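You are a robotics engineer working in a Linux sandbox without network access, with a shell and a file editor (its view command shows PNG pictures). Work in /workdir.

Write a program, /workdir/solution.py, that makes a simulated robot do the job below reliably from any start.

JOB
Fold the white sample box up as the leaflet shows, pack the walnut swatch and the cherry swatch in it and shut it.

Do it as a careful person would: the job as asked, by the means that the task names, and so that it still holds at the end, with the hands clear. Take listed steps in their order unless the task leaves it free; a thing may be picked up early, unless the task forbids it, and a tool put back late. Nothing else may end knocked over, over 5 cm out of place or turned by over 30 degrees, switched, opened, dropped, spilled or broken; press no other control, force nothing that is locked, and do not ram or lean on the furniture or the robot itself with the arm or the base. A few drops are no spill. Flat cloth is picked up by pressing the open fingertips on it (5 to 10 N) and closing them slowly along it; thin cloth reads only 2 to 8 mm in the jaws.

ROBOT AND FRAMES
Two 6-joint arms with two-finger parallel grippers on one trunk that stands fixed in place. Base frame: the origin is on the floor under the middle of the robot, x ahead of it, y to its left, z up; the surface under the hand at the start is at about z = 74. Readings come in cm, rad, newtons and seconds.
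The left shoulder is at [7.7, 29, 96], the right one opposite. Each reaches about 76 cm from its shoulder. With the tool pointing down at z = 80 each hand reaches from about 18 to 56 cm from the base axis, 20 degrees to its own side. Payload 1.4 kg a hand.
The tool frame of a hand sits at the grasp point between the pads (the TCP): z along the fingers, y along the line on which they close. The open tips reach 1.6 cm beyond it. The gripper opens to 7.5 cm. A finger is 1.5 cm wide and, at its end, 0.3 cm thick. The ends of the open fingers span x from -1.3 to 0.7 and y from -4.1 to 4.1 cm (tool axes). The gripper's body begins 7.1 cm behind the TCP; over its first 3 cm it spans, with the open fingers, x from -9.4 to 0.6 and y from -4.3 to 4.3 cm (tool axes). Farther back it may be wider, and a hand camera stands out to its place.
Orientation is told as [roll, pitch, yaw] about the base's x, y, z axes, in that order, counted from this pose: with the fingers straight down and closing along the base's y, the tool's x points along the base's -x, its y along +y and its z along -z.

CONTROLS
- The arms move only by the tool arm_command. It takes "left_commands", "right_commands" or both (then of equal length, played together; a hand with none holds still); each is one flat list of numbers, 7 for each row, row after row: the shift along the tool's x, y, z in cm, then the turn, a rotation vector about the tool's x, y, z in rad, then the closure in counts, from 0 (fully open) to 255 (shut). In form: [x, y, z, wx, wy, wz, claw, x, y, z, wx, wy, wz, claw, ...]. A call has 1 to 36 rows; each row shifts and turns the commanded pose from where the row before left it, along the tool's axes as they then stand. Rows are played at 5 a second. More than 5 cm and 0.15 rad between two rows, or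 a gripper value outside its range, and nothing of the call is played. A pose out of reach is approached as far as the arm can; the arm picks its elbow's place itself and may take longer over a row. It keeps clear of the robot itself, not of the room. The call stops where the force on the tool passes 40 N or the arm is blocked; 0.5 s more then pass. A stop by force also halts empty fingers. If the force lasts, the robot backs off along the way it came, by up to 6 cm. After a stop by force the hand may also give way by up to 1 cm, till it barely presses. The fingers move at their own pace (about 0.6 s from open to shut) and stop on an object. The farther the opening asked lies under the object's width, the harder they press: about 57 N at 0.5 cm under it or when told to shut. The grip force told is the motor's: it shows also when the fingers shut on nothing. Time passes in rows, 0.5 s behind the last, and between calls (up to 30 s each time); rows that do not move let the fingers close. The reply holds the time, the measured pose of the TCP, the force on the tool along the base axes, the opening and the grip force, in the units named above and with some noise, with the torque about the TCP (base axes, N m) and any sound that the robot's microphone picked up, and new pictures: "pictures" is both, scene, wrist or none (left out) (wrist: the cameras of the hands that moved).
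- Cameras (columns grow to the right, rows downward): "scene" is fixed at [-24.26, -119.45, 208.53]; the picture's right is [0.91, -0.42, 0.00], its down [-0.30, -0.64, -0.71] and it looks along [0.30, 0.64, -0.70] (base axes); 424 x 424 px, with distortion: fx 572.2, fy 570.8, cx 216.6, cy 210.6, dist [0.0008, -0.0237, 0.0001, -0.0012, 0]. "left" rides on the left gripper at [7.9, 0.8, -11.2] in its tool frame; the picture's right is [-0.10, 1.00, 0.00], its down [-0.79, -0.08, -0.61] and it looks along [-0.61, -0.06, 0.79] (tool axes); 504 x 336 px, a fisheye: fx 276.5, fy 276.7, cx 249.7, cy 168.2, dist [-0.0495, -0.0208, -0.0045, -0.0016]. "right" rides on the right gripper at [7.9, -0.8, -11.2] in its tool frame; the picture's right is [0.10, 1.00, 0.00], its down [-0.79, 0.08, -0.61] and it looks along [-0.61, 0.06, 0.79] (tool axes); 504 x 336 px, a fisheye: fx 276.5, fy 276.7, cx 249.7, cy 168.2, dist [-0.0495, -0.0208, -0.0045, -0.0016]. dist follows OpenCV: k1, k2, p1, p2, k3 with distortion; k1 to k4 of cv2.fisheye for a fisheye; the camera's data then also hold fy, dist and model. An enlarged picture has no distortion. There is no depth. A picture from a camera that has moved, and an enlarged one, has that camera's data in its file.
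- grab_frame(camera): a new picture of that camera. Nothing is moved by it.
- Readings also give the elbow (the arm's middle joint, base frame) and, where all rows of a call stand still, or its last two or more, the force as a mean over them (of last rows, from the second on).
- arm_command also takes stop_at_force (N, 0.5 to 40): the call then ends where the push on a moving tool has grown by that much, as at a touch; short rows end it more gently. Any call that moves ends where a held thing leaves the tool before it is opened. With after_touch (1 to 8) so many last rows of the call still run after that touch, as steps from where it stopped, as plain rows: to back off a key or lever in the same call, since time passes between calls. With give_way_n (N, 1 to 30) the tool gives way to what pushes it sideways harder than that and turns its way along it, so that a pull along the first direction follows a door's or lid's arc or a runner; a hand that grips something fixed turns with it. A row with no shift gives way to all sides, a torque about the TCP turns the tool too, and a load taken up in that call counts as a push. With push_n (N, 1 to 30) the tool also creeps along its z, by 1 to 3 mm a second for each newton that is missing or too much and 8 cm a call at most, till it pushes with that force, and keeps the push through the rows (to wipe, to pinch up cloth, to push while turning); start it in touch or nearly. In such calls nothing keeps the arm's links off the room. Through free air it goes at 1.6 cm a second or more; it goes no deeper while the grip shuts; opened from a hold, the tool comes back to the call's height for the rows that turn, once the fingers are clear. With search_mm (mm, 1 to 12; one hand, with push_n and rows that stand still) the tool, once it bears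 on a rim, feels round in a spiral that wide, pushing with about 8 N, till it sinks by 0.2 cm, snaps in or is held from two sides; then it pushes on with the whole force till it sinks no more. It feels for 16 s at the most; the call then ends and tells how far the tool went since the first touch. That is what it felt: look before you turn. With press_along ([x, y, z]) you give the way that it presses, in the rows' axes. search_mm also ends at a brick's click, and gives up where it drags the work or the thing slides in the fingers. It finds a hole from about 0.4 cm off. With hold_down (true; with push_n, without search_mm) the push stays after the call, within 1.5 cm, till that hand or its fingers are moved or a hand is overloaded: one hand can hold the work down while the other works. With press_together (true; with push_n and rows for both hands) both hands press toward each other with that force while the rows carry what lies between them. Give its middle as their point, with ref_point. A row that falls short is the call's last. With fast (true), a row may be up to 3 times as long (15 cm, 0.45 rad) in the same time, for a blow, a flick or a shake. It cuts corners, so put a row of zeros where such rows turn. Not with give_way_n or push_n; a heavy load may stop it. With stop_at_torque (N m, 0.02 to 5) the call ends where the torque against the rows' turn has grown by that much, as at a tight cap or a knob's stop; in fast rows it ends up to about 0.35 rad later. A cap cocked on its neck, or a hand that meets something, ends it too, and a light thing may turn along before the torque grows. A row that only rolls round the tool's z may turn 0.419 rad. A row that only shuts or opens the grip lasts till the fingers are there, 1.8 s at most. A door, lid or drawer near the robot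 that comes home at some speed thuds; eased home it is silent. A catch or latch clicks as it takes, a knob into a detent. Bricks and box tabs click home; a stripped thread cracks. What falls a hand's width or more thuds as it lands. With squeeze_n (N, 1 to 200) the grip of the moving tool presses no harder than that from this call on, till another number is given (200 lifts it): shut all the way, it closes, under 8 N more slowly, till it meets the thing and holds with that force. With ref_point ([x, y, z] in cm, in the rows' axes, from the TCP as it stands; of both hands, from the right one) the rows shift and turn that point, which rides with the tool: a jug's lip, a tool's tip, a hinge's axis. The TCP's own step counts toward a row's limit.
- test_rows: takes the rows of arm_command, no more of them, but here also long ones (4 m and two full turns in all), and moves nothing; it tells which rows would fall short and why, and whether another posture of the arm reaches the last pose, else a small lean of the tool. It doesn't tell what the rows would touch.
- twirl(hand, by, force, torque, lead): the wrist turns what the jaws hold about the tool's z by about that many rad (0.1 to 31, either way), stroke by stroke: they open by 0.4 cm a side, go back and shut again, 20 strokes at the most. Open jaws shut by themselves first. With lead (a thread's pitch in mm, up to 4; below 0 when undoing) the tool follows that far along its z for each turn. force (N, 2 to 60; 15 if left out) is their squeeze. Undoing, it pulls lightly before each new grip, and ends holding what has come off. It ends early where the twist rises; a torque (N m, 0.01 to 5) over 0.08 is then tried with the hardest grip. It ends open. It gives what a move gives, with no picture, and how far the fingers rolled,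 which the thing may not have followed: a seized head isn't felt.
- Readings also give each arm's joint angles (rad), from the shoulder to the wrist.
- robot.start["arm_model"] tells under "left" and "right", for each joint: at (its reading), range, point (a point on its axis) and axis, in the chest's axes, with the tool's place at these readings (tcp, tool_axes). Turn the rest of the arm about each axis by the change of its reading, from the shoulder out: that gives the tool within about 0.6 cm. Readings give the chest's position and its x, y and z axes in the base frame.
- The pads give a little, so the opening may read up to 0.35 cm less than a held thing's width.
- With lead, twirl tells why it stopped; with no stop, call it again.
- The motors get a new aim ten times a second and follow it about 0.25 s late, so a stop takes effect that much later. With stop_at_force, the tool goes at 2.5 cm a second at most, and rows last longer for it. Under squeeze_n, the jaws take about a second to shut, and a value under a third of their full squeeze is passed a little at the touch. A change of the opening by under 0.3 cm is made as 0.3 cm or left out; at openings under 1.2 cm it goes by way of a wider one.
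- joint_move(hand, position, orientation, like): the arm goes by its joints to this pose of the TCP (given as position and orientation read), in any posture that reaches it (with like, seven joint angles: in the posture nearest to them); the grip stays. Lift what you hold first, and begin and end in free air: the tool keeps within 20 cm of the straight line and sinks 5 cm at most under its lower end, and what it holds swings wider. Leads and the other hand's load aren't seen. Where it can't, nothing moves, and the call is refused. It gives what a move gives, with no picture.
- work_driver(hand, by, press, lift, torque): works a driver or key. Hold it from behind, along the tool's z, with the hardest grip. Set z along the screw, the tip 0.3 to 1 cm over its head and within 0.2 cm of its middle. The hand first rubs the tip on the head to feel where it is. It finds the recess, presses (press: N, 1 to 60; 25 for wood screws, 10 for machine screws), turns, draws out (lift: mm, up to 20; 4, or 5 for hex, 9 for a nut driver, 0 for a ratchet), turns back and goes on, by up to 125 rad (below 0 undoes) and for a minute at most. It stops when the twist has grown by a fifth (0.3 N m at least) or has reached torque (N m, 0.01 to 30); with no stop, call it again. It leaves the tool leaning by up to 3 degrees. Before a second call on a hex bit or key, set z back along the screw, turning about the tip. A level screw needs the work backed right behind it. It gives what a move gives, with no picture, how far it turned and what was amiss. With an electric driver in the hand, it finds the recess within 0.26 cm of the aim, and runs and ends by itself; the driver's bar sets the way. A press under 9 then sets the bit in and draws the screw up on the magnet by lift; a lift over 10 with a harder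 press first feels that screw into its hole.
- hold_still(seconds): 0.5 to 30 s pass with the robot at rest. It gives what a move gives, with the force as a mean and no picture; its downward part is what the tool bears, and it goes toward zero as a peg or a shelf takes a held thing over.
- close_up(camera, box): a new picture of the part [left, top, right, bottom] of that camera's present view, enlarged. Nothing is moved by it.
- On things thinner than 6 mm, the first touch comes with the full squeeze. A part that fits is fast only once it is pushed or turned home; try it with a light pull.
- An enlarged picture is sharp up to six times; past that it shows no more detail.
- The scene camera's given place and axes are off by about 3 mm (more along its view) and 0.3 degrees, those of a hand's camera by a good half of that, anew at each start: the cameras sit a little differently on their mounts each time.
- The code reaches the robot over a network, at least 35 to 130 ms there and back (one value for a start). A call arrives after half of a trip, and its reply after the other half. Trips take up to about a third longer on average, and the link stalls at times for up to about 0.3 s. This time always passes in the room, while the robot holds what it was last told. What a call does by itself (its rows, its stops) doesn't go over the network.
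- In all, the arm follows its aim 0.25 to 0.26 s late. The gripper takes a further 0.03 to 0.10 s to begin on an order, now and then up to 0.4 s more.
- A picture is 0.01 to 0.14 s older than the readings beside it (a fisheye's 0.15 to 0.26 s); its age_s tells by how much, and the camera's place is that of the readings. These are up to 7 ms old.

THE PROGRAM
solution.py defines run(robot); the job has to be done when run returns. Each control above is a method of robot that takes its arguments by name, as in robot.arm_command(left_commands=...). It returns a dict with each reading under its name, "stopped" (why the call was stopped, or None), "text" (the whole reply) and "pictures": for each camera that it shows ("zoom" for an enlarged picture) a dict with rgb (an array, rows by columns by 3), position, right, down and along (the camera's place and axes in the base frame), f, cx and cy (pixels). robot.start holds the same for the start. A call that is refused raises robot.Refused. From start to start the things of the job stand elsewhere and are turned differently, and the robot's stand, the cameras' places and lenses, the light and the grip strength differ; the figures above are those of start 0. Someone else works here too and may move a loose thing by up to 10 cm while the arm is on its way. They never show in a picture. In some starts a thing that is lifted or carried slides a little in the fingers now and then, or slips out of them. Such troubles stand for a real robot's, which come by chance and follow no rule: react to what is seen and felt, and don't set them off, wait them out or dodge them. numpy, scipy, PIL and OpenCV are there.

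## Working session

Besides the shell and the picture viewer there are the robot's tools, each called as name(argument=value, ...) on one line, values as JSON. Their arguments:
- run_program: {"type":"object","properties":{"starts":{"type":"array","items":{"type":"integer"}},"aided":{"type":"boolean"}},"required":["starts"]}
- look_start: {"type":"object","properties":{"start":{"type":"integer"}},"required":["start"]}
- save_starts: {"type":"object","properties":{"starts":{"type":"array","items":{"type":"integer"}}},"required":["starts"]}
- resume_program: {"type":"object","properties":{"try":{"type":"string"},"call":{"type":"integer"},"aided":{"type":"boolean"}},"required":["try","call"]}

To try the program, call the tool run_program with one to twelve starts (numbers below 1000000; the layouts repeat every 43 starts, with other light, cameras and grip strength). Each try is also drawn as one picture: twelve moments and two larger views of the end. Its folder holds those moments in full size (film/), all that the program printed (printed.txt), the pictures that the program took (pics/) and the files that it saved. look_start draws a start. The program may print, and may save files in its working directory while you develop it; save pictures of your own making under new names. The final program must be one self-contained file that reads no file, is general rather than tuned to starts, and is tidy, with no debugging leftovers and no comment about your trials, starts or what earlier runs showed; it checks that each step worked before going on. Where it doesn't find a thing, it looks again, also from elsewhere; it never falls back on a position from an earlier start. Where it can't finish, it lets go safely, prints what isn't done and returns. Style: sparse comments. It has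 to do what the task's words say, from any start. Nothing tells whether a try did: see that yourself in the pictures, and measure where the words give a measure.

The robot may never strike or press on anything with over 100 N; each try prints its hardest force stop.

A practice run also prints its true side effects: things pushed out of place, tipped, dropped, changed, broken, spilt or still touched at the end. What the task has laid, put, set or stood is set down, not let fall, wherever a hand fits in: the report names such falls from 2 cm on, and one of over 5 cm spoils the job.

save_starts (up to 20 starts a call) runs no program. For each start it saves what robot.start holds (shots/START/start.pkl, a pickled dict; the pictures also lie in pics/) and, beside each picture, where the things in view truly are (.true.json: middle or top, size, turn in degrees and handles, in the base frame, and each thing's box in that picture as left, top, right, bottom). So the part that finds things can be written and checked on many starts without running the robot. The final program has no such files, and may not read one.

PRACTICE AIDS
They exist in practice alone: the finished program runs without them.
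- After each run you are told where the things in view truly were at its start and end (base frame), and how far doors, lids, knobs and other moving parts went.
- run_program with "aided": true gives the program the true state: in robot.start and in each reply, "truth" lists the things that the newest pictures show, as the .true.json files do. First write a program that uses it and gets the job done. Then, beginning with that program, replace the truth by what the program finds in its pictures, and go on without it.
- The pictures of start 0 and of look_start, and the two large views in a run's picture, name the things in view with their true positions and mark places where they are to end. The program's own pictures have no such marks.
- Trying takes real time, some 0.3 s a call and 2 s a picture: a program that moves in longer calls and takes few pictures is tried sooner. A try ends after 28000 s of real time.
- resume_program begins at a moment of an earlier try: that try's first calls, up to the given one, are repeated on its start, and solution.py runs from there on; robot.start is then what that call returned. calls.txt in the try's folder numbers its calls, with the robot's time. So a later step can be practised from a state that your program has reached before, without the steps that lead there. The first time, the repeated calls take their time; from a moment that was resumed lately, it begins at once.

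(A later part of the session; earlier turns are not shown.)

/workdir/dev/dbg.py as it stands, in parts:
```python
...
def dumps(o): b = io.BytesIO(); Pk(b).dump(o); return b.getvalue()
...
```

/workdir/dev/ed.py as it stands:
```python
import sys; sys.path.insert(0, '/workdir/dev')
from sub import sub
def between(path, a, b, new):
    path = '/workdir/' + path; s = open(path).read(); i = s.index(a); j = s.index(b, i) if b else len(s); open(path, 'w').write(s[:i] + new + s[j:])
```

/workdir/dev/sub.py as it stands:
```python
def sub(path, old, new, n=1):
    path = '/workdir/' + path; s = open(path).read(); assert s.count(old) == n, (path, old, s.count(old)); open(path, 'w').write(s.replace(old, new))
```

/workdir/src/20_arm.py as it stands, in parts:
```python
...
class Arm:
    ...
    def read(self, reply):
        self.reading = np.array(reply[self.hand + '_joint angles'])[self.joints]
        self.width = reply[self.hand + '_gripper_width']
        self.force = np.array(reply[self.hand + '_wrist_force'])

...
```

```bash
cd /workdir && wc -l src/* && cat /tmp/d2.txt | tail -40; ps aux | grep python | head
```

```text
    67 src/00_head.py
   174 src/10_blank.py
   175 src/20_arm.py
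   176 src/30_see.py
   128 src/35_find.py
   193 src/40_cell.py
   149 src/50_plan.py
   302 src/60_strokes.py
    94 src/65_tasks.py
    79 src/70_hands.py
   252 src/75_eyes.py
   179 src/78_move.py
   269 src/80_job.py
  2237 total
25 finished
   sim 816 s, real 229 s; MOVE 5 slide 10 CARRY [ 4 NUDGE 0 TROUBLE 0 LIMIT 0 NO GAZE 0
9 finished
   sim 723 s, real 90 s; MOVE 5 slide 7 CARRY [ 3 NUDGE 0 TROUBLE 0 LIMIT 0 NO GAZE 0
11 finished
   sim 811 s, real 116 s; MOVE 5 slide 11 CARRY [ 4 NUDGE 0 TROUBLE 0 LIMIT 2 NO GAZE 0
agent    14213  0.0  0.0   4320  2616 ?        S    21:09   0:00 grep python
```

```bash
cd /workdir && cat dev/dry.py && cat mk.sh && cat dev/full.py && cat dev/dbg.py
```

```text
# kinematic dry run with perfect sight:  python3 - START... < dev/dry.py   (logs in /tmp/dry/START/log.txt)
exec(open('dev/env.py').read())
FRICTION = 0 * FRICTION; GEO = pickle.load(open('dev/geo.pkl', 'rb'))
class Fake:
    class Refused(Exception): pass
    def __init__(s, n):
        s.start = pickle.load(open(f'/workdir/shots/{n}/start.pkl', 'rb')); s.arms = {h: Arm(s.start, h) for h in HANDS}
        s.rep = dict(s.start); s.pose = {h: a.aim_pose for h, a in s.arms.items()}; s.q = {h: a.aim for h, a in s.arms.items()}; s.floor = {h: 0 for h in HANDS}
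    def arm_command(s, **k):
        s.rep = dict(s.rep, stopped=None, text='')
        for h, a in s.arms.items():
            rows = np.reshape(k.get(h + '_commands', []), (-1, 7)); p, R = s.pose[h]
            assert len(rows) <= 36
            if len(rows) and 'squeeze_n' in k: s.floor[h] = 4.65 * (k['squeeze_n'] == 30)
            for r in rows:
                assert norm(r[:3]) <= 5 and norm(r[3:6]) <= 0.15 and 0 <= r[6] <= 255, r
                p, R = p + R @ r[:3], R @ rv(r[3:6]); s.q[h] = a.ik(p, R)
                if a.margin(s.q[h]) < -0.002: s.rep['text'] = 'LIMIT %s %s' % (h, s.q[h].round(2))
                s.rep[h + '_gripper_width'] = max(s.floor[h], 7.5 * (1 - r[6] / 255))
            s.pose[h] = p, R; j = np.zeros(7); j[a.joints] = s.q[h]
            s.rep[h + '_joint angles'] = j; s.rep[h + '_position'] = p; s.rep[h + '_orientation'] = Rotation.from_matrix(R @ down()).as_euler('xyz')
        s.rep['time_s'] += 0.5 + 0.2 * max(len(v) for key, v in k.items() if 'commands' in key) / 7
        s.rep['text'] = s.rep['text'] or 'time_s'
        return s.rep
    def joint_move(s, **k): return s.rep
class Dry(Dev):
    verbose = 0; dump = True
    def route(c, arm, goal, width, k):
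        t = time.time(); p = Dev.route(c, arm, goal, width, k)
        if p is None or time.time() - t > 2: log('   ROUTE', p and len(p), '%.1f s' % (time.time() - t)); open('route.pkl', 'wb').write(dumps((c, arm, goal, width)))
        return p
    def survey(c):
        T = truths(c.n0); t = T['white sample box']; g = GEO[c.n0]; c.box.put([*t['centre'][:2], t['yaw']], 0.3, 1)
        c.things['leaflet'] = leaflet_block(g['leaflet'] if c.n0 != 28 else [62, 12, 0], 74)
        sw = [t for k, t in T.items() if 'swatch' in k]; right = min([-42] + [t['centre'][1] - 8 for t in sw])
        c.top = borders([(g['near'], right), (90, right), (90, 60), (g['near'], 60)])
        for t in sw: c.note(Swatch(np.array([*t['centre'][:2], t['yaw']], float), 74, 'cherry' in t['name']))
        assert len(sw) == 2
    def follow(c, strokes, gain=0.7, pace=2.5, tries=1):
        Dev.follow(c, strokes, 0, pace)
        for a, s in strokes.items(): a.dragged = s[-1] if a.holding else None
    def near(c, arm, step, within=0): c.go(arm, [step])
    def let_go(c, *arms):
        for a in arms:
            if a.holding: c.go(a, [(getattr(a, 'dragged', None) or a.holding).raised(0)]); a.dragged = None
        Dev.let_go(c, *arms)
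    def look(c, arm, folds={}, reach=13):
        box = deepcopy(c.box); box.expect(folds, 1); box.found, box.missed = 200, 0; c.box = box; return box
    def inspect(c, *guesses):
        names = list(guesses[0]); c.box.expect(guesses[0], 1); shape = c.box.shape(); c.doubts = [{k: g[k] for k in names} for g in guesses]
        middle = np.mean([shape.at(name, *np.mean(BLANK[name][3][0], 0)) for name in names], 0); tried = []
        if not c.peer(0.75 * middle + 0.25 * shape.t[0], tried, names): log('NO GAZE')
        else: log('      eye', local(c, tried[-1]).round(), len(tried))
        c.doubts = []
    def spot(c, view, pose, reach, floor): return Swatch(np.array(pose, float), floor, c.last.shade)
    def forget(c, s): c.last = s; Dev.forget(c, s)
    def find_swatches(c, views=(), first=()):
        if len(c.swatches) < 2: c.note(Swatch(np.array([*first[0], c.last.pose[2]]), 74, c.last.shade))
    def lock(c, task, plan): Dev.lock(c, task, plan); c.clicks = 2; c.drives = 1
    def slide(c, way, angle):
        before = c.box.pose; draggers = c.draggers; got = []
        c.draggers = lambda *a: got.append(draggers(*a)) or got[0]
        try: arm = Dev.slide(c, way, angle)
        finally: del c.draggers
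        b = np.array([s[0].at for s in got[0].values()]); a = np.array([s[-1].at for s in got[0].values()]); w = (bearing(a[-1] - a[0]) - bearing(b[-1] - b[0]) + 180) % 360 - 180
        c.box.put(c.random.normal([*(a.mean(0) + turn(Z, w) @ ([*before[:2], 74] - b.mean(0)))[:2], before[2] + 0.72 * w], [0.5, 0.6, 1.2]), 0.3, 1); log('     ', len(b), 'hands ->', c.box.pose); return arm
for n in map(int, sys.argv[1:]):
    os.makedirs(f'/tmp/dry/{n}', exist_ok=True); os.chdir(f'/tmp/dry/{n}'); open('log.txt', 'w').close(); t0 = time.time()
    c = Dry(Counted(Fake(n))); c.n0 = n; print(n, end=' ')
    try: drive(c, last=os.environ.get('LAST', 'lid'))
    except Trouble as e: print('park', e)
    L = open('log.txt').read()
    print('   sim %.0f s, real %.0f s;' % (c.reply['time_s'], time.time() - t0), *['%s %d' % (k, L.count(k)) for k in ('MOVE', 'slide', 'CARRY [', 'NUDGE', 'TROUBLE', 'LIMIT', 'NO GAZE')], flush=True)
cat src/[0-8]*.py dev/dbg.py "$@" > solution.py
def run(robot): drive(Dev(Counted(robot)))
import pickle, os, sys, time, io
np.set_printoptions(precision=2, suppress=True, linewidth=170)
SHORT = {'left side': 'near side', 'right side': 'far side', 'left front ear': 'near front ear', 'right front ear': 'far front ear',
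         'left back ear': 'near back ear', 'right back ear': 'far back ear', 'front wall': 'front', 'wall top': 'top', 'inner wall': 'inner',
         'back wall': 'back', 'lid': 'lid', 'lid flap': 'tuck', 'left lid wing': 'near wing', 'right lid wing': 'far wing'}
ABBR = {n: ''.join(w[0] for w in n.split()).upper() if ' ' in n else n for n in NAMES}
def truth(rep): return {t['name'].replace('white sample box ', ''): t for t in rep.get('truth', [])}
def true_angles(rep): return {SHORT[n]: t['now'] for n, t in truth(rep).items() if n in SHORT}
def log(*a):
    with open('log.txt', 'a') as f: print(*a, file=f)
class Counted:
    def __init__(s, robot, n=0): s.r = robot; s.n = n; s.start = robot.start; s.Refused = robot.Refused
    def __getattr__(s, k):
        f = getattr(s.r, k)
        def g(*a, **kw):
            s.n += 1
            try: rep = f(*a, **kw)
            except s.Refused as e: log('   !! #%d REFUSED' % s.n, k, str(e)[:200]); raise
            if k != 'close_up':
                odd = [l for l in rep['text'].split('\n') if not l.startswith(('time_s', 'left_', 'right_', 'chest', 'left joints', 'right joints', 'stops so far', 'head pan'))]
                if odd: log('   !! #%d' % s.n, k, ' | '.join(odd)[:300])
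            return rep
        return g
class Pk(pickle.Pickler):
    def persistent_id(s, o):
        if isinstance(o, type) and globals().get(o.__name__) is o and o.__name__ not in ('Counter', 'Rotation'): return o.__name__
        if isinstance(o, Counted): return 'ROBOT'
class Un(pickle.Unpickler):
    def persistent_load(s, n): return globals().get(n)
def dumps(o): b = io.BytesIO(); Pk(b).dump(o); return b.getvalue()
def load_all(path):
    out = []
    with open(path, 'rb') as f:
        while f.peek(1): out.append(Un(f).load())
    return out
def local(c, p): s = c.box.shape(); return s.R[0].T @ (p - s.t[0])
def draw(view, box):
    box.place(view, box.x); im = view.rgb[..., ::-1].copy(); shape = box.shape()
    idx, P, uv, n = view.borders(shape); off, st = view.edges(uv, n, np.full(len(uv), 2.0))
    for p, s in zip(uv, st): cv2.circle(im, tuple(int(v * 16) for v in p), 14, (0, 200, 0) if s > 0.25 else (0, 0, 255), -1, cv2.LINE_AA, 4)
    return im
def revive(rec):
    """A view from a dumped record."""
    v = View(dict(rec['pic'], rgb=cv2.imdecode(rec['png'], 1)), rec['balls']); v.arm, v.q, v.mount = rec['arm'], rec['q'], rec['mount']; return v
class Dev(Job):
    verbose = 1; T = {}; dump = True
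    def take(c, reply):
        Job.take(c, reply); c.T = c.T | true_angles(reply)
    def snap(c, arm, box=WIDE):
        view = Job.snap(c, arm, box); o = c.other(arm); p, R = read_pose(c.reply, arm.hand); M = R @ view.mount[1]
        view.rec = dict(n=c.robot.n, png=cv2.imencode('.png', view.rgb)[1], arm=deepcopy(arm), q=view.q, mount=view.mount, balls=o.balls(o.q)[len(HAND):], box=deepcopy(c.box), truth=truth(c.reply), T=c.T,
                        pic=dict(f=view.f, cx=view.centre[0], cy=view.centre[1], position=p + R @ view.mount[0], right=M[:, 0], down=M[:, 1], along=M[:, 2]))
        return view
    def save(c, view, **more):
        if c.dump:
            with open('looks.pkl', 'ab') as f: f.write(dumps(view.rec | more))
    def err(c, box):
        t = truth(c.reply).get('white sample box')
        if not t: return '(%.1f %.1f %.0f)' % tuple(box.pose) + ' '.join('%s=%.0f' % (ABBR[k], box.angle(k)) for k in NAMES if abs(box.angle(k)) > 3 and not 86 < box.angle(k) < 94)
        e = box.pose - [*t['centre'][:2], t['yaw']]
        return 'err(%.1f %.1f %.0f) ' % (e[0], e[1], (e[2] + 180) % 360 - 180) + ' '.join('%s=%.0f/%.0f' % (ABBR[k], box.angle(k), v) for k, v in c.T.items() if abs(box.angle(k) - v) > 3)
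    def trace_look(c, view, box, guesses):
        c.save(view, guesses=guesses, got=box); name = next(iter(guesses[0]), None)
        log('  #%d look %s %d/%d%s' % (c.robot.n, view.arm.hand[0], box.found, box.missed, '' if sound(box) else ' UNSOUND'), c.err(box))
    def trace_inspect(c, views, fits, scores, names):
        box = fits[0]; c.save(views[0], got=box, doubts=c.doubts); c.save(views[1], got=box, narrow=True)
        log('  #%d NARROW%s' % (c.robot.n, '' if sound(box) else ' UNSOUND'), ABBR[names[0]], np.round([box.angle(n) for n in names]), 'true', np.round([c.T.get(n, np.nan) for n in names]), 'eye', local(c, views[1].eye).round(),
            ' '.join('%d/%d%s' % (f.found, f.missed, '*' * int(f.shape().differs(box.shape()))) for f in fits[:4]))
    def trace_survey(c, views, pose, merit):
        for v in views: c.save(v, survey=True)
        log('survey', c.box.pose, c.err(c.box), 'z %.2f' % c.table, 'leaflet', pose, '%.2f' % merit, 'table', c.top[0].min(0), c.top[0].max(0), [deg(a.offset).round(1) for a in c.arms.values()])
        for k, t in truth(c.robot.start).items():
            if 'swatch' in k or 'leaflet' in k: log('   true', k, t['centre'], t['yaw'])
    def trace_spot(c, view, pose, merit):
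        ts = [t for k, t in truth(c.reply).items() if 'swatch' in k]; t = min(ts, key=lambda t: norm(t['centre'][:2] - pose[:2]), default=None)
        log('  #%d spot' % view.rec['n'], pose, '%.2f' % merit, t and (t['name'][:3], t['centre'], t['yaw'], t['tilt']))
    def trace_move(c, goal): log('#%d MOVE' % c.robot.n, c.box.pose, '->', goal)
    def trace_trouble(c, e): log('#%d TROUBLE' % c.robot.n, repr(e), c.state())
    def trace_plan(c, name, do, plan):
        log('#%d %s %s: %s %s merit %.2f help %s' % (c.robot.n, do.__name__.upper(), name, plan.arm.hand, plan.option, plan.merit, plan.help))
    def state(c):
        t = truth(c.reply).get('white sample box')
        return 't=%.0f ' % c.reply['time_s'] + ' '.join('%s=%.0f' % (ABBR[k], c.T[k]) for k in NAMES if k in c.T and abs(c.T[k]) > 1.5) + ' ' + str(t and (*t['centre'], t['yaw'], t['tilt']))
    def trace_done(c):
        log('#%d = %s' % (c.robot.n, c.state()), '| est', c.err(c.box))
        if c.dump:
            os.makedirs('st', exist_ok=True); open('st/%d.pkl' % c.robot.n, 'wb').write(dumps({k: v for k, v in c.__dict__.items() if k != 'view'} | {'n': c.robot.n}))
    def trace(c, arm, step, lag):
        if not c.verbose: return
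        B = c.box.shape().R[0]; _, _, pts, ax = arm.fk(arm.q); at = arm.where(step.point); W = np.array([70, 130, 100, 10, 10, 10]); t = truth(c.reply).get('white sample box')
        F = np.linalg.lstsq(cross(ax, at - pts) / W[:, None], (arm.aim - arm.reading) * SERVO / W, rcond=None)[0]
        ch = {k: v for k, v in c.T.items() if abs(v - c.__dict__.setdefault('shown', {}).get(k, 0)) > 1}; c.shown.update(ch)
        log('      #%d %s at %s lag %s F %s ff %s w%.1f' % (c.robot.n, arm.hand[0], local(c, at).round(1), (lag @ B).round(1), (F @ B).round(0), (step.force @ B).round(0), arm.width), ' '.join('%s=%.0f' % (ABBR[k], v) for k, v in ch.items()), t and (*t['centre'][:2], t['yaw']))
    def carry(c, swatch, goals, least):
        log('#%d CARRY' % c.robot.n, swatch.pose, 'shade %.2f' % swatch.shade, '->', goals[0][0] if goals else None); out = Job.carry(c, swatch, goals, least); log('   to', out); return out
    def note(c, swatch): log('   note', swatch.pose, 'shade %.2f' % swatch.shade); Job.note(c, swatch)
    def nudge(c, swatch): log('   NUDGE'); return Job.nudge(c, swatch)
    def find_swatches(c, *a, **k): Job.find_swatches(c, *a, **k); c.trace_done()
    def slide(c, way, angle): log('  #%d slide' % c.robot.n, way, '%.0f' % angle); return Job.slide(c, way, angle)
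    def stages(c):
        w = lambda lines, names: lambda: c.work(lines, names)
        return dict(survey=c.survey, clear=lambda: c.deliver(c.aside), inner=w(c.front_chores, ['inner']), sides=w(c.flap_chores, SIDES), ears=lambda: c.finish(c.ear_chores, EARS), front=w(c.front_chores, ['front wall']),
                    wings=lambda: c.finish(c.flap_chores, WINGS + ['tuck']), back=w(c.lid_chores, ['back wall']), pack=c.pack, lid=w(c.lid_chores, ['lid']))
def restore(path, robot=None, cls=None):
    d = load_all(path)[0]; c = (cls or Dev).__new__(cls or Dev); c.contents = {}; c.__dict__.update(d); c.view = None
    for a in c.arms.values(): a.__dict__.setdefault('sag', 0)
    if robot: c.robot = Counted(robot, d['n']); c.take(robot.start)
    return c
def drive(c, first='survey', last='lid'):
    S = c.stages(); names = list(S); t0 = time.time()
    try:
        for k in names[names.index(first):names.index(last) + 1]: log('== %s (real %.0f s, cpu %.0f s)' % (k, time.time() - t0, time.process_time())); S[k]()
        log('FINISHED', c.state()); print('finished')
    except (Trouble, c.robot.Refused) as e:
        log('GAVE UP in', k, repr(e), c.state()); print('gave up in', k, e); c.withdraw()
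    for arm in c.arms.values(): c.park(arm)
    log('END', c.state())
def find_state(robot):
    """The saved state whose last reply is robot.start."""
    import glob
    key = (robot.start['time_s'], tuple(robot.start['left_position']), tuple(robot.start['right_position'])); best = None
    for p in open('/workdir/dev/resume.txt').read().split():
        r = load_all('/workdir/runs/%s/st/%s.pkl' % tuple(p.split('@')[:2]))[0]['reply']
        d = abs(r['time_s'] - key[0]) / 30 + norm(np.subtract(r['left_position'], key[1])) + norm(np.subtract(r['right_position'], key[2]))
        if best is None or d < best[0]: best = d, p
    log('resuming', best); run, n, *stages = best[1].split('@')
    return restore('/workdir/runs/%s/st/%s.pkl' % (run, n), robot), stages
```

```bash
cd /workdir && python3 - <<'E'
exec(open('/workdir/dev/ed.py').read())
sub('/workdir/dev/dry.py', "; open('route.pkl', 'wb').write(dumps((c, arm, goal, width)))", "")
E
export OMP_NUM_THREADS=1 OPENBLAS_NUM_THREADS=1
nohup sh -c 'python3 - 38 3 30 32 34 36 < dev/dry.py' > /tmp/d1.txt 2>&1 &
cd /workdir && cat src/00_head.py src/10_blank.py src/20_arm.py
```

```text
"""Folds the sample box from its flat blank, packs the two swatches and shuts the lid.

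Lengths are in cm, forces in N. The box frame has its origin under the middle of the base, u towards
the far side wall, v towards the lid and z up.
"""
import re
from collections import Counter, namedtuple
from contextlib import suppress
from copy import deepcopy
from itertools import product

import cv2
import numpy as np
from scipy.spatial.transform import Rotation

rad, deg, norm = np.radians, np.degrees, np.linalg.norm
U, V, Z = np.eye(3)
HANDS = ('left', 'right')


class Trouble(Exception):
    pass


def skew(a):
    return np.array([[0, -a[2], a[1]], [a[2], 0, -a[0]], [-a[1], a[0], 0]])


def rv(w):
    angle = norm(w)
    K = skew(np.asarray(w) / max(angle, 1e-12))
    return np.eye(3) + np.sin(angle) * K + (1 - np.cos(angle)) * K @ K


def rvec(R):
    return Rotation.from_matrix(R).as_rotvec()


def turn(axis, degrees):
    return rv(rad(degrees) * np.asarray(axis, float))


def cross(a, b):
    return a[..., [1, 2, 0]] * b[..., [2, 0, 1]] - a[..., [2, 0, 1]] * b[..., [1, 2, 0]]


def dot(a, b):
    return np.sum(a * b, -1)


def unit(a):
    return a / (norm(a, axis=-1, keepdims=True) + 1e-12)


def heading(degrees):
    return np.array([np.cos(rad(degrees)), np.sin(rad(degrees)), 0])


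def bearing(a):
    return deg(np.arctan2(a[1], a[0]))


def down(yaw=0, lean=0, towards=0):
    """Tool pointing down with its body towards yaw, then leant so that the fingers point towards a heading."""
    return turn(heading(towards - 90), lean) @ turn(Z, yaw) @ np.diag([-1.0, 1.0, -1.0])


# The blank

CARD = 0.3


def mirrored(half):
    return half + [(-u, v) for u, v in half[::-1]]


def blank_panels():
    """name: parent, a point of the crease, the way the panel lies from it, its convex outlines."""
    tabs = [[(s * 3.9, -18.18), (s * 7.0, -18.18), (s * 7.2, -17.88), (s * 3.7, -17.88)] for s in (1, -1)]
    panels = {
        'base': (None, (0, 0), (1, 0), [mirrored([(9.65, -8.16), (9.65, 8.17)])]),
        'front': ('base', (0, -8.16), (0, -1), [mirrored([(9.8, -12.86), (9.8, -8.16)])]),
        'top': ('front', (0, -12.86), (0, -1), [mirrored([(9.45, -13.54), (9.45, -12.86)])]),
        'inner': ('top', (0, -13.54), (0, -1), [mirrored([(9.25, -17.88), (9.45, -13.54)])] + tabs),
        'back': ('base', (0, 8.17), (0, 1), [mirrored([(9.65, 8.17), (9.65, 12.87)])]),
        'lid': ('back', (0, 12.87), (0, 1), [mirrored([(9.2, 12.87), (9.2, 28.13)])]),
        'tuck': ('lid', (0, 28.13), (0, 1), [mirrored([(8.7, 28.13), (7.5, 32.0)])])}
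    for s, at in ((1, 'far '), (-1, 'near ')):
        for name, parent, crease, way, shape in (
                ('side', 'base', (9.65, 0), (s, 0), [(9.65, -7.82), (14.37, -7.82), (14.37, 7.82), (9.65, 7.82)]),
                ('front ear', at + 'side', (0, -7.82), (0, -1),
                 [(10.03, -7.82), (10.03, -13.64), (13.22, -13.64), (14.22, -11.6), (14.22, -7.82)]),
                ('back ear', at + 'side', (0, 7.82), (0, 1),
                 [(10.03, 7.82), (14.22, 7.82), (14.22, 11.3), (13.22, 13.3), (10.03, 13.3)]),
                ('wing', 'lid', (9.2, 0), (s, 0),
                 [(9.2, 13.45), (9.95, 13.65), (10.75, 14.15), (11.5, 15.0), (12.3, 16.15), (13.1, 17.8), (13.1, 26.0),
                  (9.2, 27.45)])):
            panels[at + name] = (parent, (s * crease[0], crease[1]), way, [[(s * u, v) for u, v in shape]])
    return panels


def borders(shape):
    """Start, direction, length and outward normal of each side of a convex outline."""
    start = np.array(shape, float)
    step = np.roll(start, -1, 0) - start
    out = unit(step)[:, ::-1] * [1, -1]
    return start, unit(step), norm(step, axis=1), out * np.sign(out[0] @ (start[0] - start.mean(0)))


BLANK = blank_panels()
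NAMES = list(BLANK)
PIECES = [(i, *borders(shape)) for i, name in enumerate(NAMES) for shape in BLANK[name][3]]
CREASE = np.array([[*BLANK[name][1], CARD / 2] for name in NAMES])
WAY = np.array([[*BLANK[name][2], 0.0] for name in NAMES])
HINGE = cross(WAY, Z)
PARENT = [None] + [NAMES.index(BLANK[name][0]) for name in NAMES[1:]]


def carried():
    """[i, j] tells whether panel j swings with the crease of panel i."""
    below = np.eye(len(NAMES), dtype=bool)
    for i in range(len(NAMES) - 1, 0, -1):
        below[PARENT[i]] |= below[i]
    return below


def joined(points):
    return np.any([(points @ out.T - dot(start, out) < 0.02).all(1) for _, start, _, _, out in PIECES], 0)


def outline(step=0.4):
    """Samples along all borders: panel, point, outward normal, and whether the border is a crease."""
    rows = []
    for i, *sides in PIECES:
        for start, way, length, out in zip(*sides):
            n = max(1, int(length / step))
            points = start + ((np.arange(n) + 0.5) / n * length)[:, None] * way
            rows += [[i, *p, CARD / 2, *out, 0, crease] for p, crease in zip(points, joined(points + 0.05 * out))]
    rows = np.array(rows)
    return rows[:, 0].astype(int), rows[:, 1:4], rows[:, 4:7], rows[:, 7] > 0


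def prism(i, start, way, length, out):
    """The planes that bound a piece, and which of them are cut edges."""
    cut = ~joined(start + way * length[:, None] / 2 + 0.05 * out)
    return i, np.vstack([np.pad(out, ((0, 0), (0, 1))), Z, -Z]), np.r_[dot(start, out), CARD, 0], np.r_[cut, False, False]


CARRIED, PRISMS = carried(), [prism(*piece) for piece in PIECES]
PRISMS += [(0, np.vstack([np.eye(3), -np.eye(3)]), np.array([u + 1.8, -7.3, CARD + 0.01, 1.8 - u, 7.7, 0]), np.ones(6, bool))
           for u in (-5.45, 5.45)]  # the slots for the tabs
EDGE_PANEL, EDGE_POINT, EDGE_OUT, EDGE_JOINED = outline()
RIM, EVERY = np.flatnonzero(~EDGE_JOINED)[::3], np.ones(len(NAMES), bool)


class Shape:
    """The blank with its base at (B, c) and its creases at the given angles."""

    def __init__(self, B, c, angles):
        self.R, self.t = np.empty((len(NAMES), 3, 3)), np.empty((len(NAMES), 3))
        self.R[0], self.t[0], self.angles = B, c, angles
        for i in range(1, len(NAMES)):
            j = PARENT[i]
            self.R[i] = self.R[j] @ rv(angles[i] * HINGE[i])
            self.t[i] = self.t[j] + (self.R[j] - self.R[i]) @ CREASE[i]

    def angle(self, name):
        return deg(self.angles[NAMES.index(name)])

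    def folded(self, folds):
        angles = [rad(folds[name]) if name in folds else a for name, a in zip(NAMES, self.angles)]
        return Shape(self.R[0], self.t[0], angles)

    def at(self, name, u, v, z=CARD / 2):
        i = NAMES.index(name)
        return self.R[i] @ [u, v, z] + self.t[i]

    def flat(self):
        """The panels that lie on the table."""
        return [name for name, R, t in zip(NAMES, self.R, self.t) if R[2, 2] > 0.99 and abs(t[2] - self.t[0, 2]) < 2]

    def axes(self, name):
        return self.R[NAMES.index(name)]

    def edge(self, idx, face):
        """Points on one face of the card, and the outward and face normals there."""
        R = self.R[EDGE_PANEL[idx]]
        local = EDGE_POINT[idx] + np.multiply.outer(face, Z) * CARD / 2
        return (np.einsum('nij,nj->ni', R, local) + self.t[EDGE_PANEL[idx]],
                np.einsum('nij,nj->ni', R, EDGE_OUT[idx]), R[:, :, 2])

    def cast(self, eye, rays, panels=EVERY, behind=(np.inf, False)):
        """How far each ray runs till it meets one of these panels, and whether it meets a cut edge there."""
        first, cut = (np.broadcast_to(value, len(rays)).copy() for value in behind)
        for i, normals, offsets, cuts in PRISMS:
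            if panels[i]:
                normals = normals @ self.R[i].T
                speed = normals @ rays.T
                reach = (offsets - normals @ (eye - self.t[i]))[:, None] / (speed + 1e-12)
                enter = np.where(speed < 0, reach, 0)
                last = enter.max(0)
                met = np.flatnonzero((last < np.where(speed < 0, first, reach).min(0)) & (last > 0))
                first[met], cut[met] = last[met], cuts[enter[:, met].argmax(0)]
        return first, cut

    def seen(self, eye, blur=0.006):
        """Border samples that show white card against wood or a cut edge: index, face, and the way to the brown side."""
        idx, face = np.tile(np.arange(len(EDGE_POINT)), 2), np.repeat([1, -1], len(EDGE_POINT))
        P, out, up = self.edge(idx, face)
        ray, distance = unit(P - eye), norm(P - eye, axis=1)
        across = unit(cross(ray, cross(up, out)))
        (a, cut_a), (b, cut_b) = (self.cast(eye, ray + side * blur * across) for side in (1, -1))
        white_a, white_b = np.isfinite(a) & ~cut_a, np.isfinite(b) & ~cut_b
        across *= np.where(white_a, -1, 1)[:, None]
        bare = (face * dot(ray, up) < 0) | (dot(ray, out) < -0.2) & (face * dot(across, up) < 0) & ~EDGE_JOINED[idx]
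        keep = bare & (white_a != white_b) & (np.minimum(a, b) > distance - 0.8)
        return idx[keep], face[keep], across[keep]

    def insight(self, eye, target, names):
        """How well the angles of these creases can be told apart by a camera that looks at a point."""
        idx, face, brown = self.seen(eye, 0.008)
        points = self.edge(idx, face)[0]
        within = unit(points - eye) @ unit(target - eye) > 0.83
        swings = np.array([dot(cross(self.R[i] @ HINGE[i], points - self.R[i] @ CREASE[i] - self.t[i]), brown)
                           * CARRIED[i, EDGE_PANEL[idx]] * within for i in map(NAMES.index, names)])
        return np.linalg.slogdet(20 * np.eye(len(names)) + swings @ swings.T)[1] / len(names)

    def differs(self, other):
        return norm(self.edge(RIM, 0 * RIM)[0] - other.edge(RIM, 0 * RIM)[0], axis=1).max() > 0.9

    def gap(self, balls, skip=()):
        """Least distance from any of the balls to the card."""
        best = np.inf
        for i, start, _, _, out in PIECES:
            if NAMES[i] not in skip:
                p = (balls[..., :3] - self.t[i]) @ self.R[i]
                beside = np.maximum((p[..., :2] @ out.T - dot(start, out)).max(-1), 0)
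                best = np.minimum(best, (np.hypot(beside, p[..., 2] - CARD / 2) - CARD / 2 - balls[..., 3]).min(-1))
        return best


# The arms

SERVO = np.array([80, 80, 80, 10, 10, 10]) * 100.0  # N cm per rad
FLEX = rad([0.12, 0.05, 0.05, 0.3, 0.35, 0.5]) / 100  # rad per N cm
FRICTION = rad([0.2, 0.7, 0.45, 0.2, 0.35, 0.25])  # by which a moving joint trails its aim
PLATFORM = np.array([3.65, 0, 82.15]), np.array([13.65, 45, 4.35])  # middle and half size
OPEN = 7.5
TIP = np.array([0.15, 0, 1.6])
WRIST = np.array([-4.4, 0, -16.62])
LINKS = np.r_[[3.8] * 3, np.repeat(np.linspace(4.4, 5.2, 6)[1:], 2), np.linspace(5.5, 4, 6)]  # radii, from the wrist on


def hand_balls():
    """Balls (x, y, z, r) that cover the shut hand in its tool frame, and the finger that each moves with."""
    balls = []
    for s in (-1, 1):
        for t in np.linspace(0, 1, 6):
            balls.append((0.4 + 0.3 * t, s * (0.1 + 1.5 * t), 1.3 - 6.4 * t, 0.35 + 0.7 * t, s))
            balls.append((-0.2 - 6.7 * t, s * (0.1 + 1.8 * t), 1.3 - 5.9 * t, 0.35 + 0.8 * t, s))
    balls += [(x, y, -6.9, 1.1, 0) for x in (-9.2, -4.4, 0.4) for y in (-5.7, -1.9, 1.9, 5.7)]
    balls += [(-4.4, 0, z, 3.0, 0) for z in (-11, -14, -16.5)]
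    balls += [(3.5, 0, -12.2, 1.2, 0), (6.3, 0, -12.2, 1.2, 0), (9.3, 0, -11.9, 2.3, 0)]
    return np.array(balls)


HAND = hand_balls()
FINGERS = HAND[:, 4] != 0
CORNERS = [0, 12, 24, 27, 32, 35, 36, 38, 41]
UPPER_ARM = len(HAND) + len(LINKS) - np.arange(1, 7)
ZERO = np.zeros(3)


class Step(namedtuple('Step', 'at R point width force torque', defaults=(TIP, OPEN, ZERO, ZERO))):
    """A point of the tool at a place, with the load that the hand exerts there; may hold arrays of them."""

    @property
    def tcp(self):
        return self.at - dot(self.R, self.point[..., None, :])

    def raised(self, height):
        return Step(self.at + height * Z, self.R, self.point, self.width)

    def moved(self, R, t):
        return Step(self.at @ R.T + t, R @ self.R, self.point, self.width, self.force @ R.T, self.torque @ R.T)


def lowest(R):
    """The corner of the fingertip that meets the table first."""
    return TIP - 0.55 * np.clip(R[2, 0] * 10, -1, 1) * U


def with_radii(middles, radii):
    return np.concatenate([middles, np.broadcast_to(np.reshape(radii, (-1, 1)), middles.shape[:-1] + (1,))], -1)


def hand_at(p, R, width):
    local = HAND[:, :3] + np.multiply.outer(np.divide(width, 2), np.outer(HAND[:, 4], V))
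    return with_radii(local @ np.swapaxes(R, -1, -2) + p[..., None, :], HAND[:, 3])


def read_pose(reply, hand):
    R = Rotation.from_euler('xyz', reply[hand + '_orientation']).as_matrix() @ down()
    return np.array(reply[hand + '_position'], float), R


class Arm:
    """Kinematics and state of one arm. Joint angles are true ones: the reading plus self.offset."""

    def __init__(self, start, hand):
        model = start['arm_model'][hand]
        chest, origin = np.array(start['chest axes'], float).T, np.array(start['chest position'], float)
        self.hand = hand
        self.side = 1 if hand == 'left' else -1
        self.joints = [i for i, a in enumerate(model['axis']) if norm(a) > 0.5]
        self.home, self.range = np.array(model['at'])[self.joints], np.array(model['range'])[self.joints]
        self.point = np.array(model['point'])[self.joints] @ chest.T + origin
        self.axis = unit(np.array(model['axis'])[self.joints] @ chest.T)
        self.K = np.array([skew(a) for a in self.axis])
        self.tcp = chest @ model['tcp'] + origin
        self.tool = Rotation.from_matrix(chest @ np.array(model['tool_axes']).T).as_matrix()
        p, R, points, _ = self.fk(np.array([0, 0, 0, 0, np.pi / 2, 0]))
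        self.links = np.diff(np.vstack([points[:4], p + R @ WRIST]) @ [1j, 0, 1])
        self.range[2, 0] = 0.3 - np.angle(self.links[2] / self.links[1])
        self.offset, self.sag, self.load = np.zeros(6), 0, np.zeros((0, 4))
        self.claw, self.holding, self.adrift = 0, None, False
        self.read(start)
        self.aim, self.aim_pose = self.reading, read_pose(start, hand)

    def read(self, reply):
        self.reading = np.array(reply[self.hand + '_joint angles'])[self.joints]
        self.width = reply[self.hand + '_gripper_width']
        self.force = np.array(reply[self.hand + '_wrist_force'])

    @property
    def q(self):
        return self.reading + self.offset - (self.aim - self.reading) * SERVO * FLEX

    def fk(self, q):
        """TCP, tool axes, and a point and the direction of each joint's axis."""
        d = (q - self.home)[..., None, None]
        steps = np.eye(3) + np.sin(d) * self.K + (1 - np.cos(d)) * (self.K @ self.K)
        R, t = np.eye(3), np.zeros(3)
        points, axes = np.empty(q.shape + (3,)), np.empty(q.shape + (3,))
        for i in range(6):
            points[..., i, :], axes[..., i, :] = R @ self.point[i] + t, R @ self.axis[i]
            R = R @ steps[..., i, :, :]
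            t = points[..., i, :] - R @ self.point[i]
        return R @ self.tcp + t, R @ self.tool, points, axes

    def where(self, point=TIP):
        p, R = self.fk(self.q)[:2]
        return p + R @ point

    def ik(self, p, R):
        """Joint angles for a pose, elbow up; a pose out of reach gives a straight elbow."""
        shoulder, upper, lower, last = self.links
        wrist = p + R @ WRIST - self.point[0]
        radial = unit(wrist * [1, 1, 0])
        lateral = cross(Z, radial)
        axis = unit(cross(R[..., 2], lateral))
        pitch = (np.arctan2(dot(axis, radial), axis[..., 2]) + np.pi / 2) % (2 * np.pi)
        span = wrist[..., 2] + 1j * dot(wrist, radial) - shoulder - last * np.exp(1j * pitch)
        cosine = (abs(span) ** 2 - abs(upper) ** 2 - abs(lower) ** 2) / (2 * abs(upper * lower))
        elbow = np.arccos(np.clip(cosine, -1, 1)) - np.angle(lower / upper)
        lift = np.angle(span / (upper + lower * np.exp(1j * elbow)))
        return np.stack([-self.side * np.arctan2(wrist[..., 1], wrist[..., 0]), lift, elbow, pitch - lift - elbow,
                         np.arccos(np.clip(-self.side * dot(R[..., 2], lateral), -1, 1)),
                         self.side * np.arctan2(-dot(R[..., 1], axis), -dot(R[..., 0], axis))], -1)

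    def margin(self, q):
        """Distance in rad to the nearest joint limit."""
        return np.minimum(q - self.offset - self.range[:, 0], self.range[:, 1] - q + self.offset).min(-1)

    def solve(self, step):
        """Joint angles for a step, and those to aim at, so that the soft joints exert its load there."""
        q = self.ik(step.tcp, step.R)
        _, _, points, axes = self.fk(q)
        moment = cross(step.at[..., None, :] - points, step.force[..., None, :]) + step.torque[..., None, :]
        return q, q + dot(axes, moment) * (1 / SERVO + FLEX)

    def path(self, steps, extra=0):
        """Aims and openings for steps, with allowances for the arm's sag and its joints' friction."""
        q, aims = zip(*map(self.solve, steps))
        aims = FRICTION * np.tanh(np.diff([self.q, *q], axis=0) / rad(0.3)) + self.sag + extra + aims
        return [(aim, step.width) for aim, step in zip(aims, steps)]

    def balls(self, q, width=None):
        p, R, points, axes = self.fk(q)
        shoulder, elbow, wrist, fifth = (points[..., i, :] for i in (1, 2, 3, 4))
        knee, wide = elbow - 5.8 * cross(axes[..., 2, :], unit(wrist - elbow)), 3.6 * axes[..., 2, :]
        motor = fifth + 3.1 * self.side * axes[..., 4, :]
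        forearm = [wrist + f * (knee + side * wide - wrist) for f in np.linspace(0.2, 1, 5) for side in (1, -1)]
        links = np.stack([*np.linspace(wrist, motor, 3), *forearm, *np.linspace(elbow, shoulder, 6)], -2)
        load = self.load[:, :3] @ np.swapaxes(R, -1, -2) + p[..., None, :]
        return np.concatenate([hand_at(p, R, self.width if width is None else width),
                               with_radii(links, LINKS), with_radii(load, self.load[:, 3])], -2)


def ball_gap(A, B):
    """Least gap between the balls A (..., n, 4) and the balls B (..., m, 4)."""
    a, b = A[..., :3], B[..., :3]
    squares = dot(a, a)[..., None] + dot(b, b)[..., None, :] - 2 * a @ np.swapaxes(b, -1, -2)
    return ((np.sqrt(np.abs(squares)) - B[..., None, :, 3]).min(-1) - A[..., 3]).min(-1)


def own_gap(balls):
    """Gap between an arm and the robot's platform, and between its hand and its upper arm."""
    return np.minimum(block_gap(balls, *PLATFORM), ball_gap(balls[..., CORNERS, :], balls[..., UPPER_ARM, :]) - 0.7)


def block_gap(balls, middle, half, R=np.eye(3)):
    outside = np.abs((balls[..., :3] - middle) @ R) - half
    return (norm(np.maximum(outside, 0), axis=-1) + np.minimum(outside.max(-1), 0) - balls[..., 3]).min(-1)

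Traceback (most recent call last):
  File "<stdin>", line 2, in <module>
  File "/workdir/dev/sub.py", line 2, in sub
    path = '/workdir/' + path; s = open(path).read(); assert s.count(old) == n, (path, old, s.count(old)); open(path, 'w').write(s.replace(old, new))
                                   ~~~~^^^^^^
FileNotFoundError: [Errno 2] No such file or directory: '/workdir//workdir/dev/dry.py'
```

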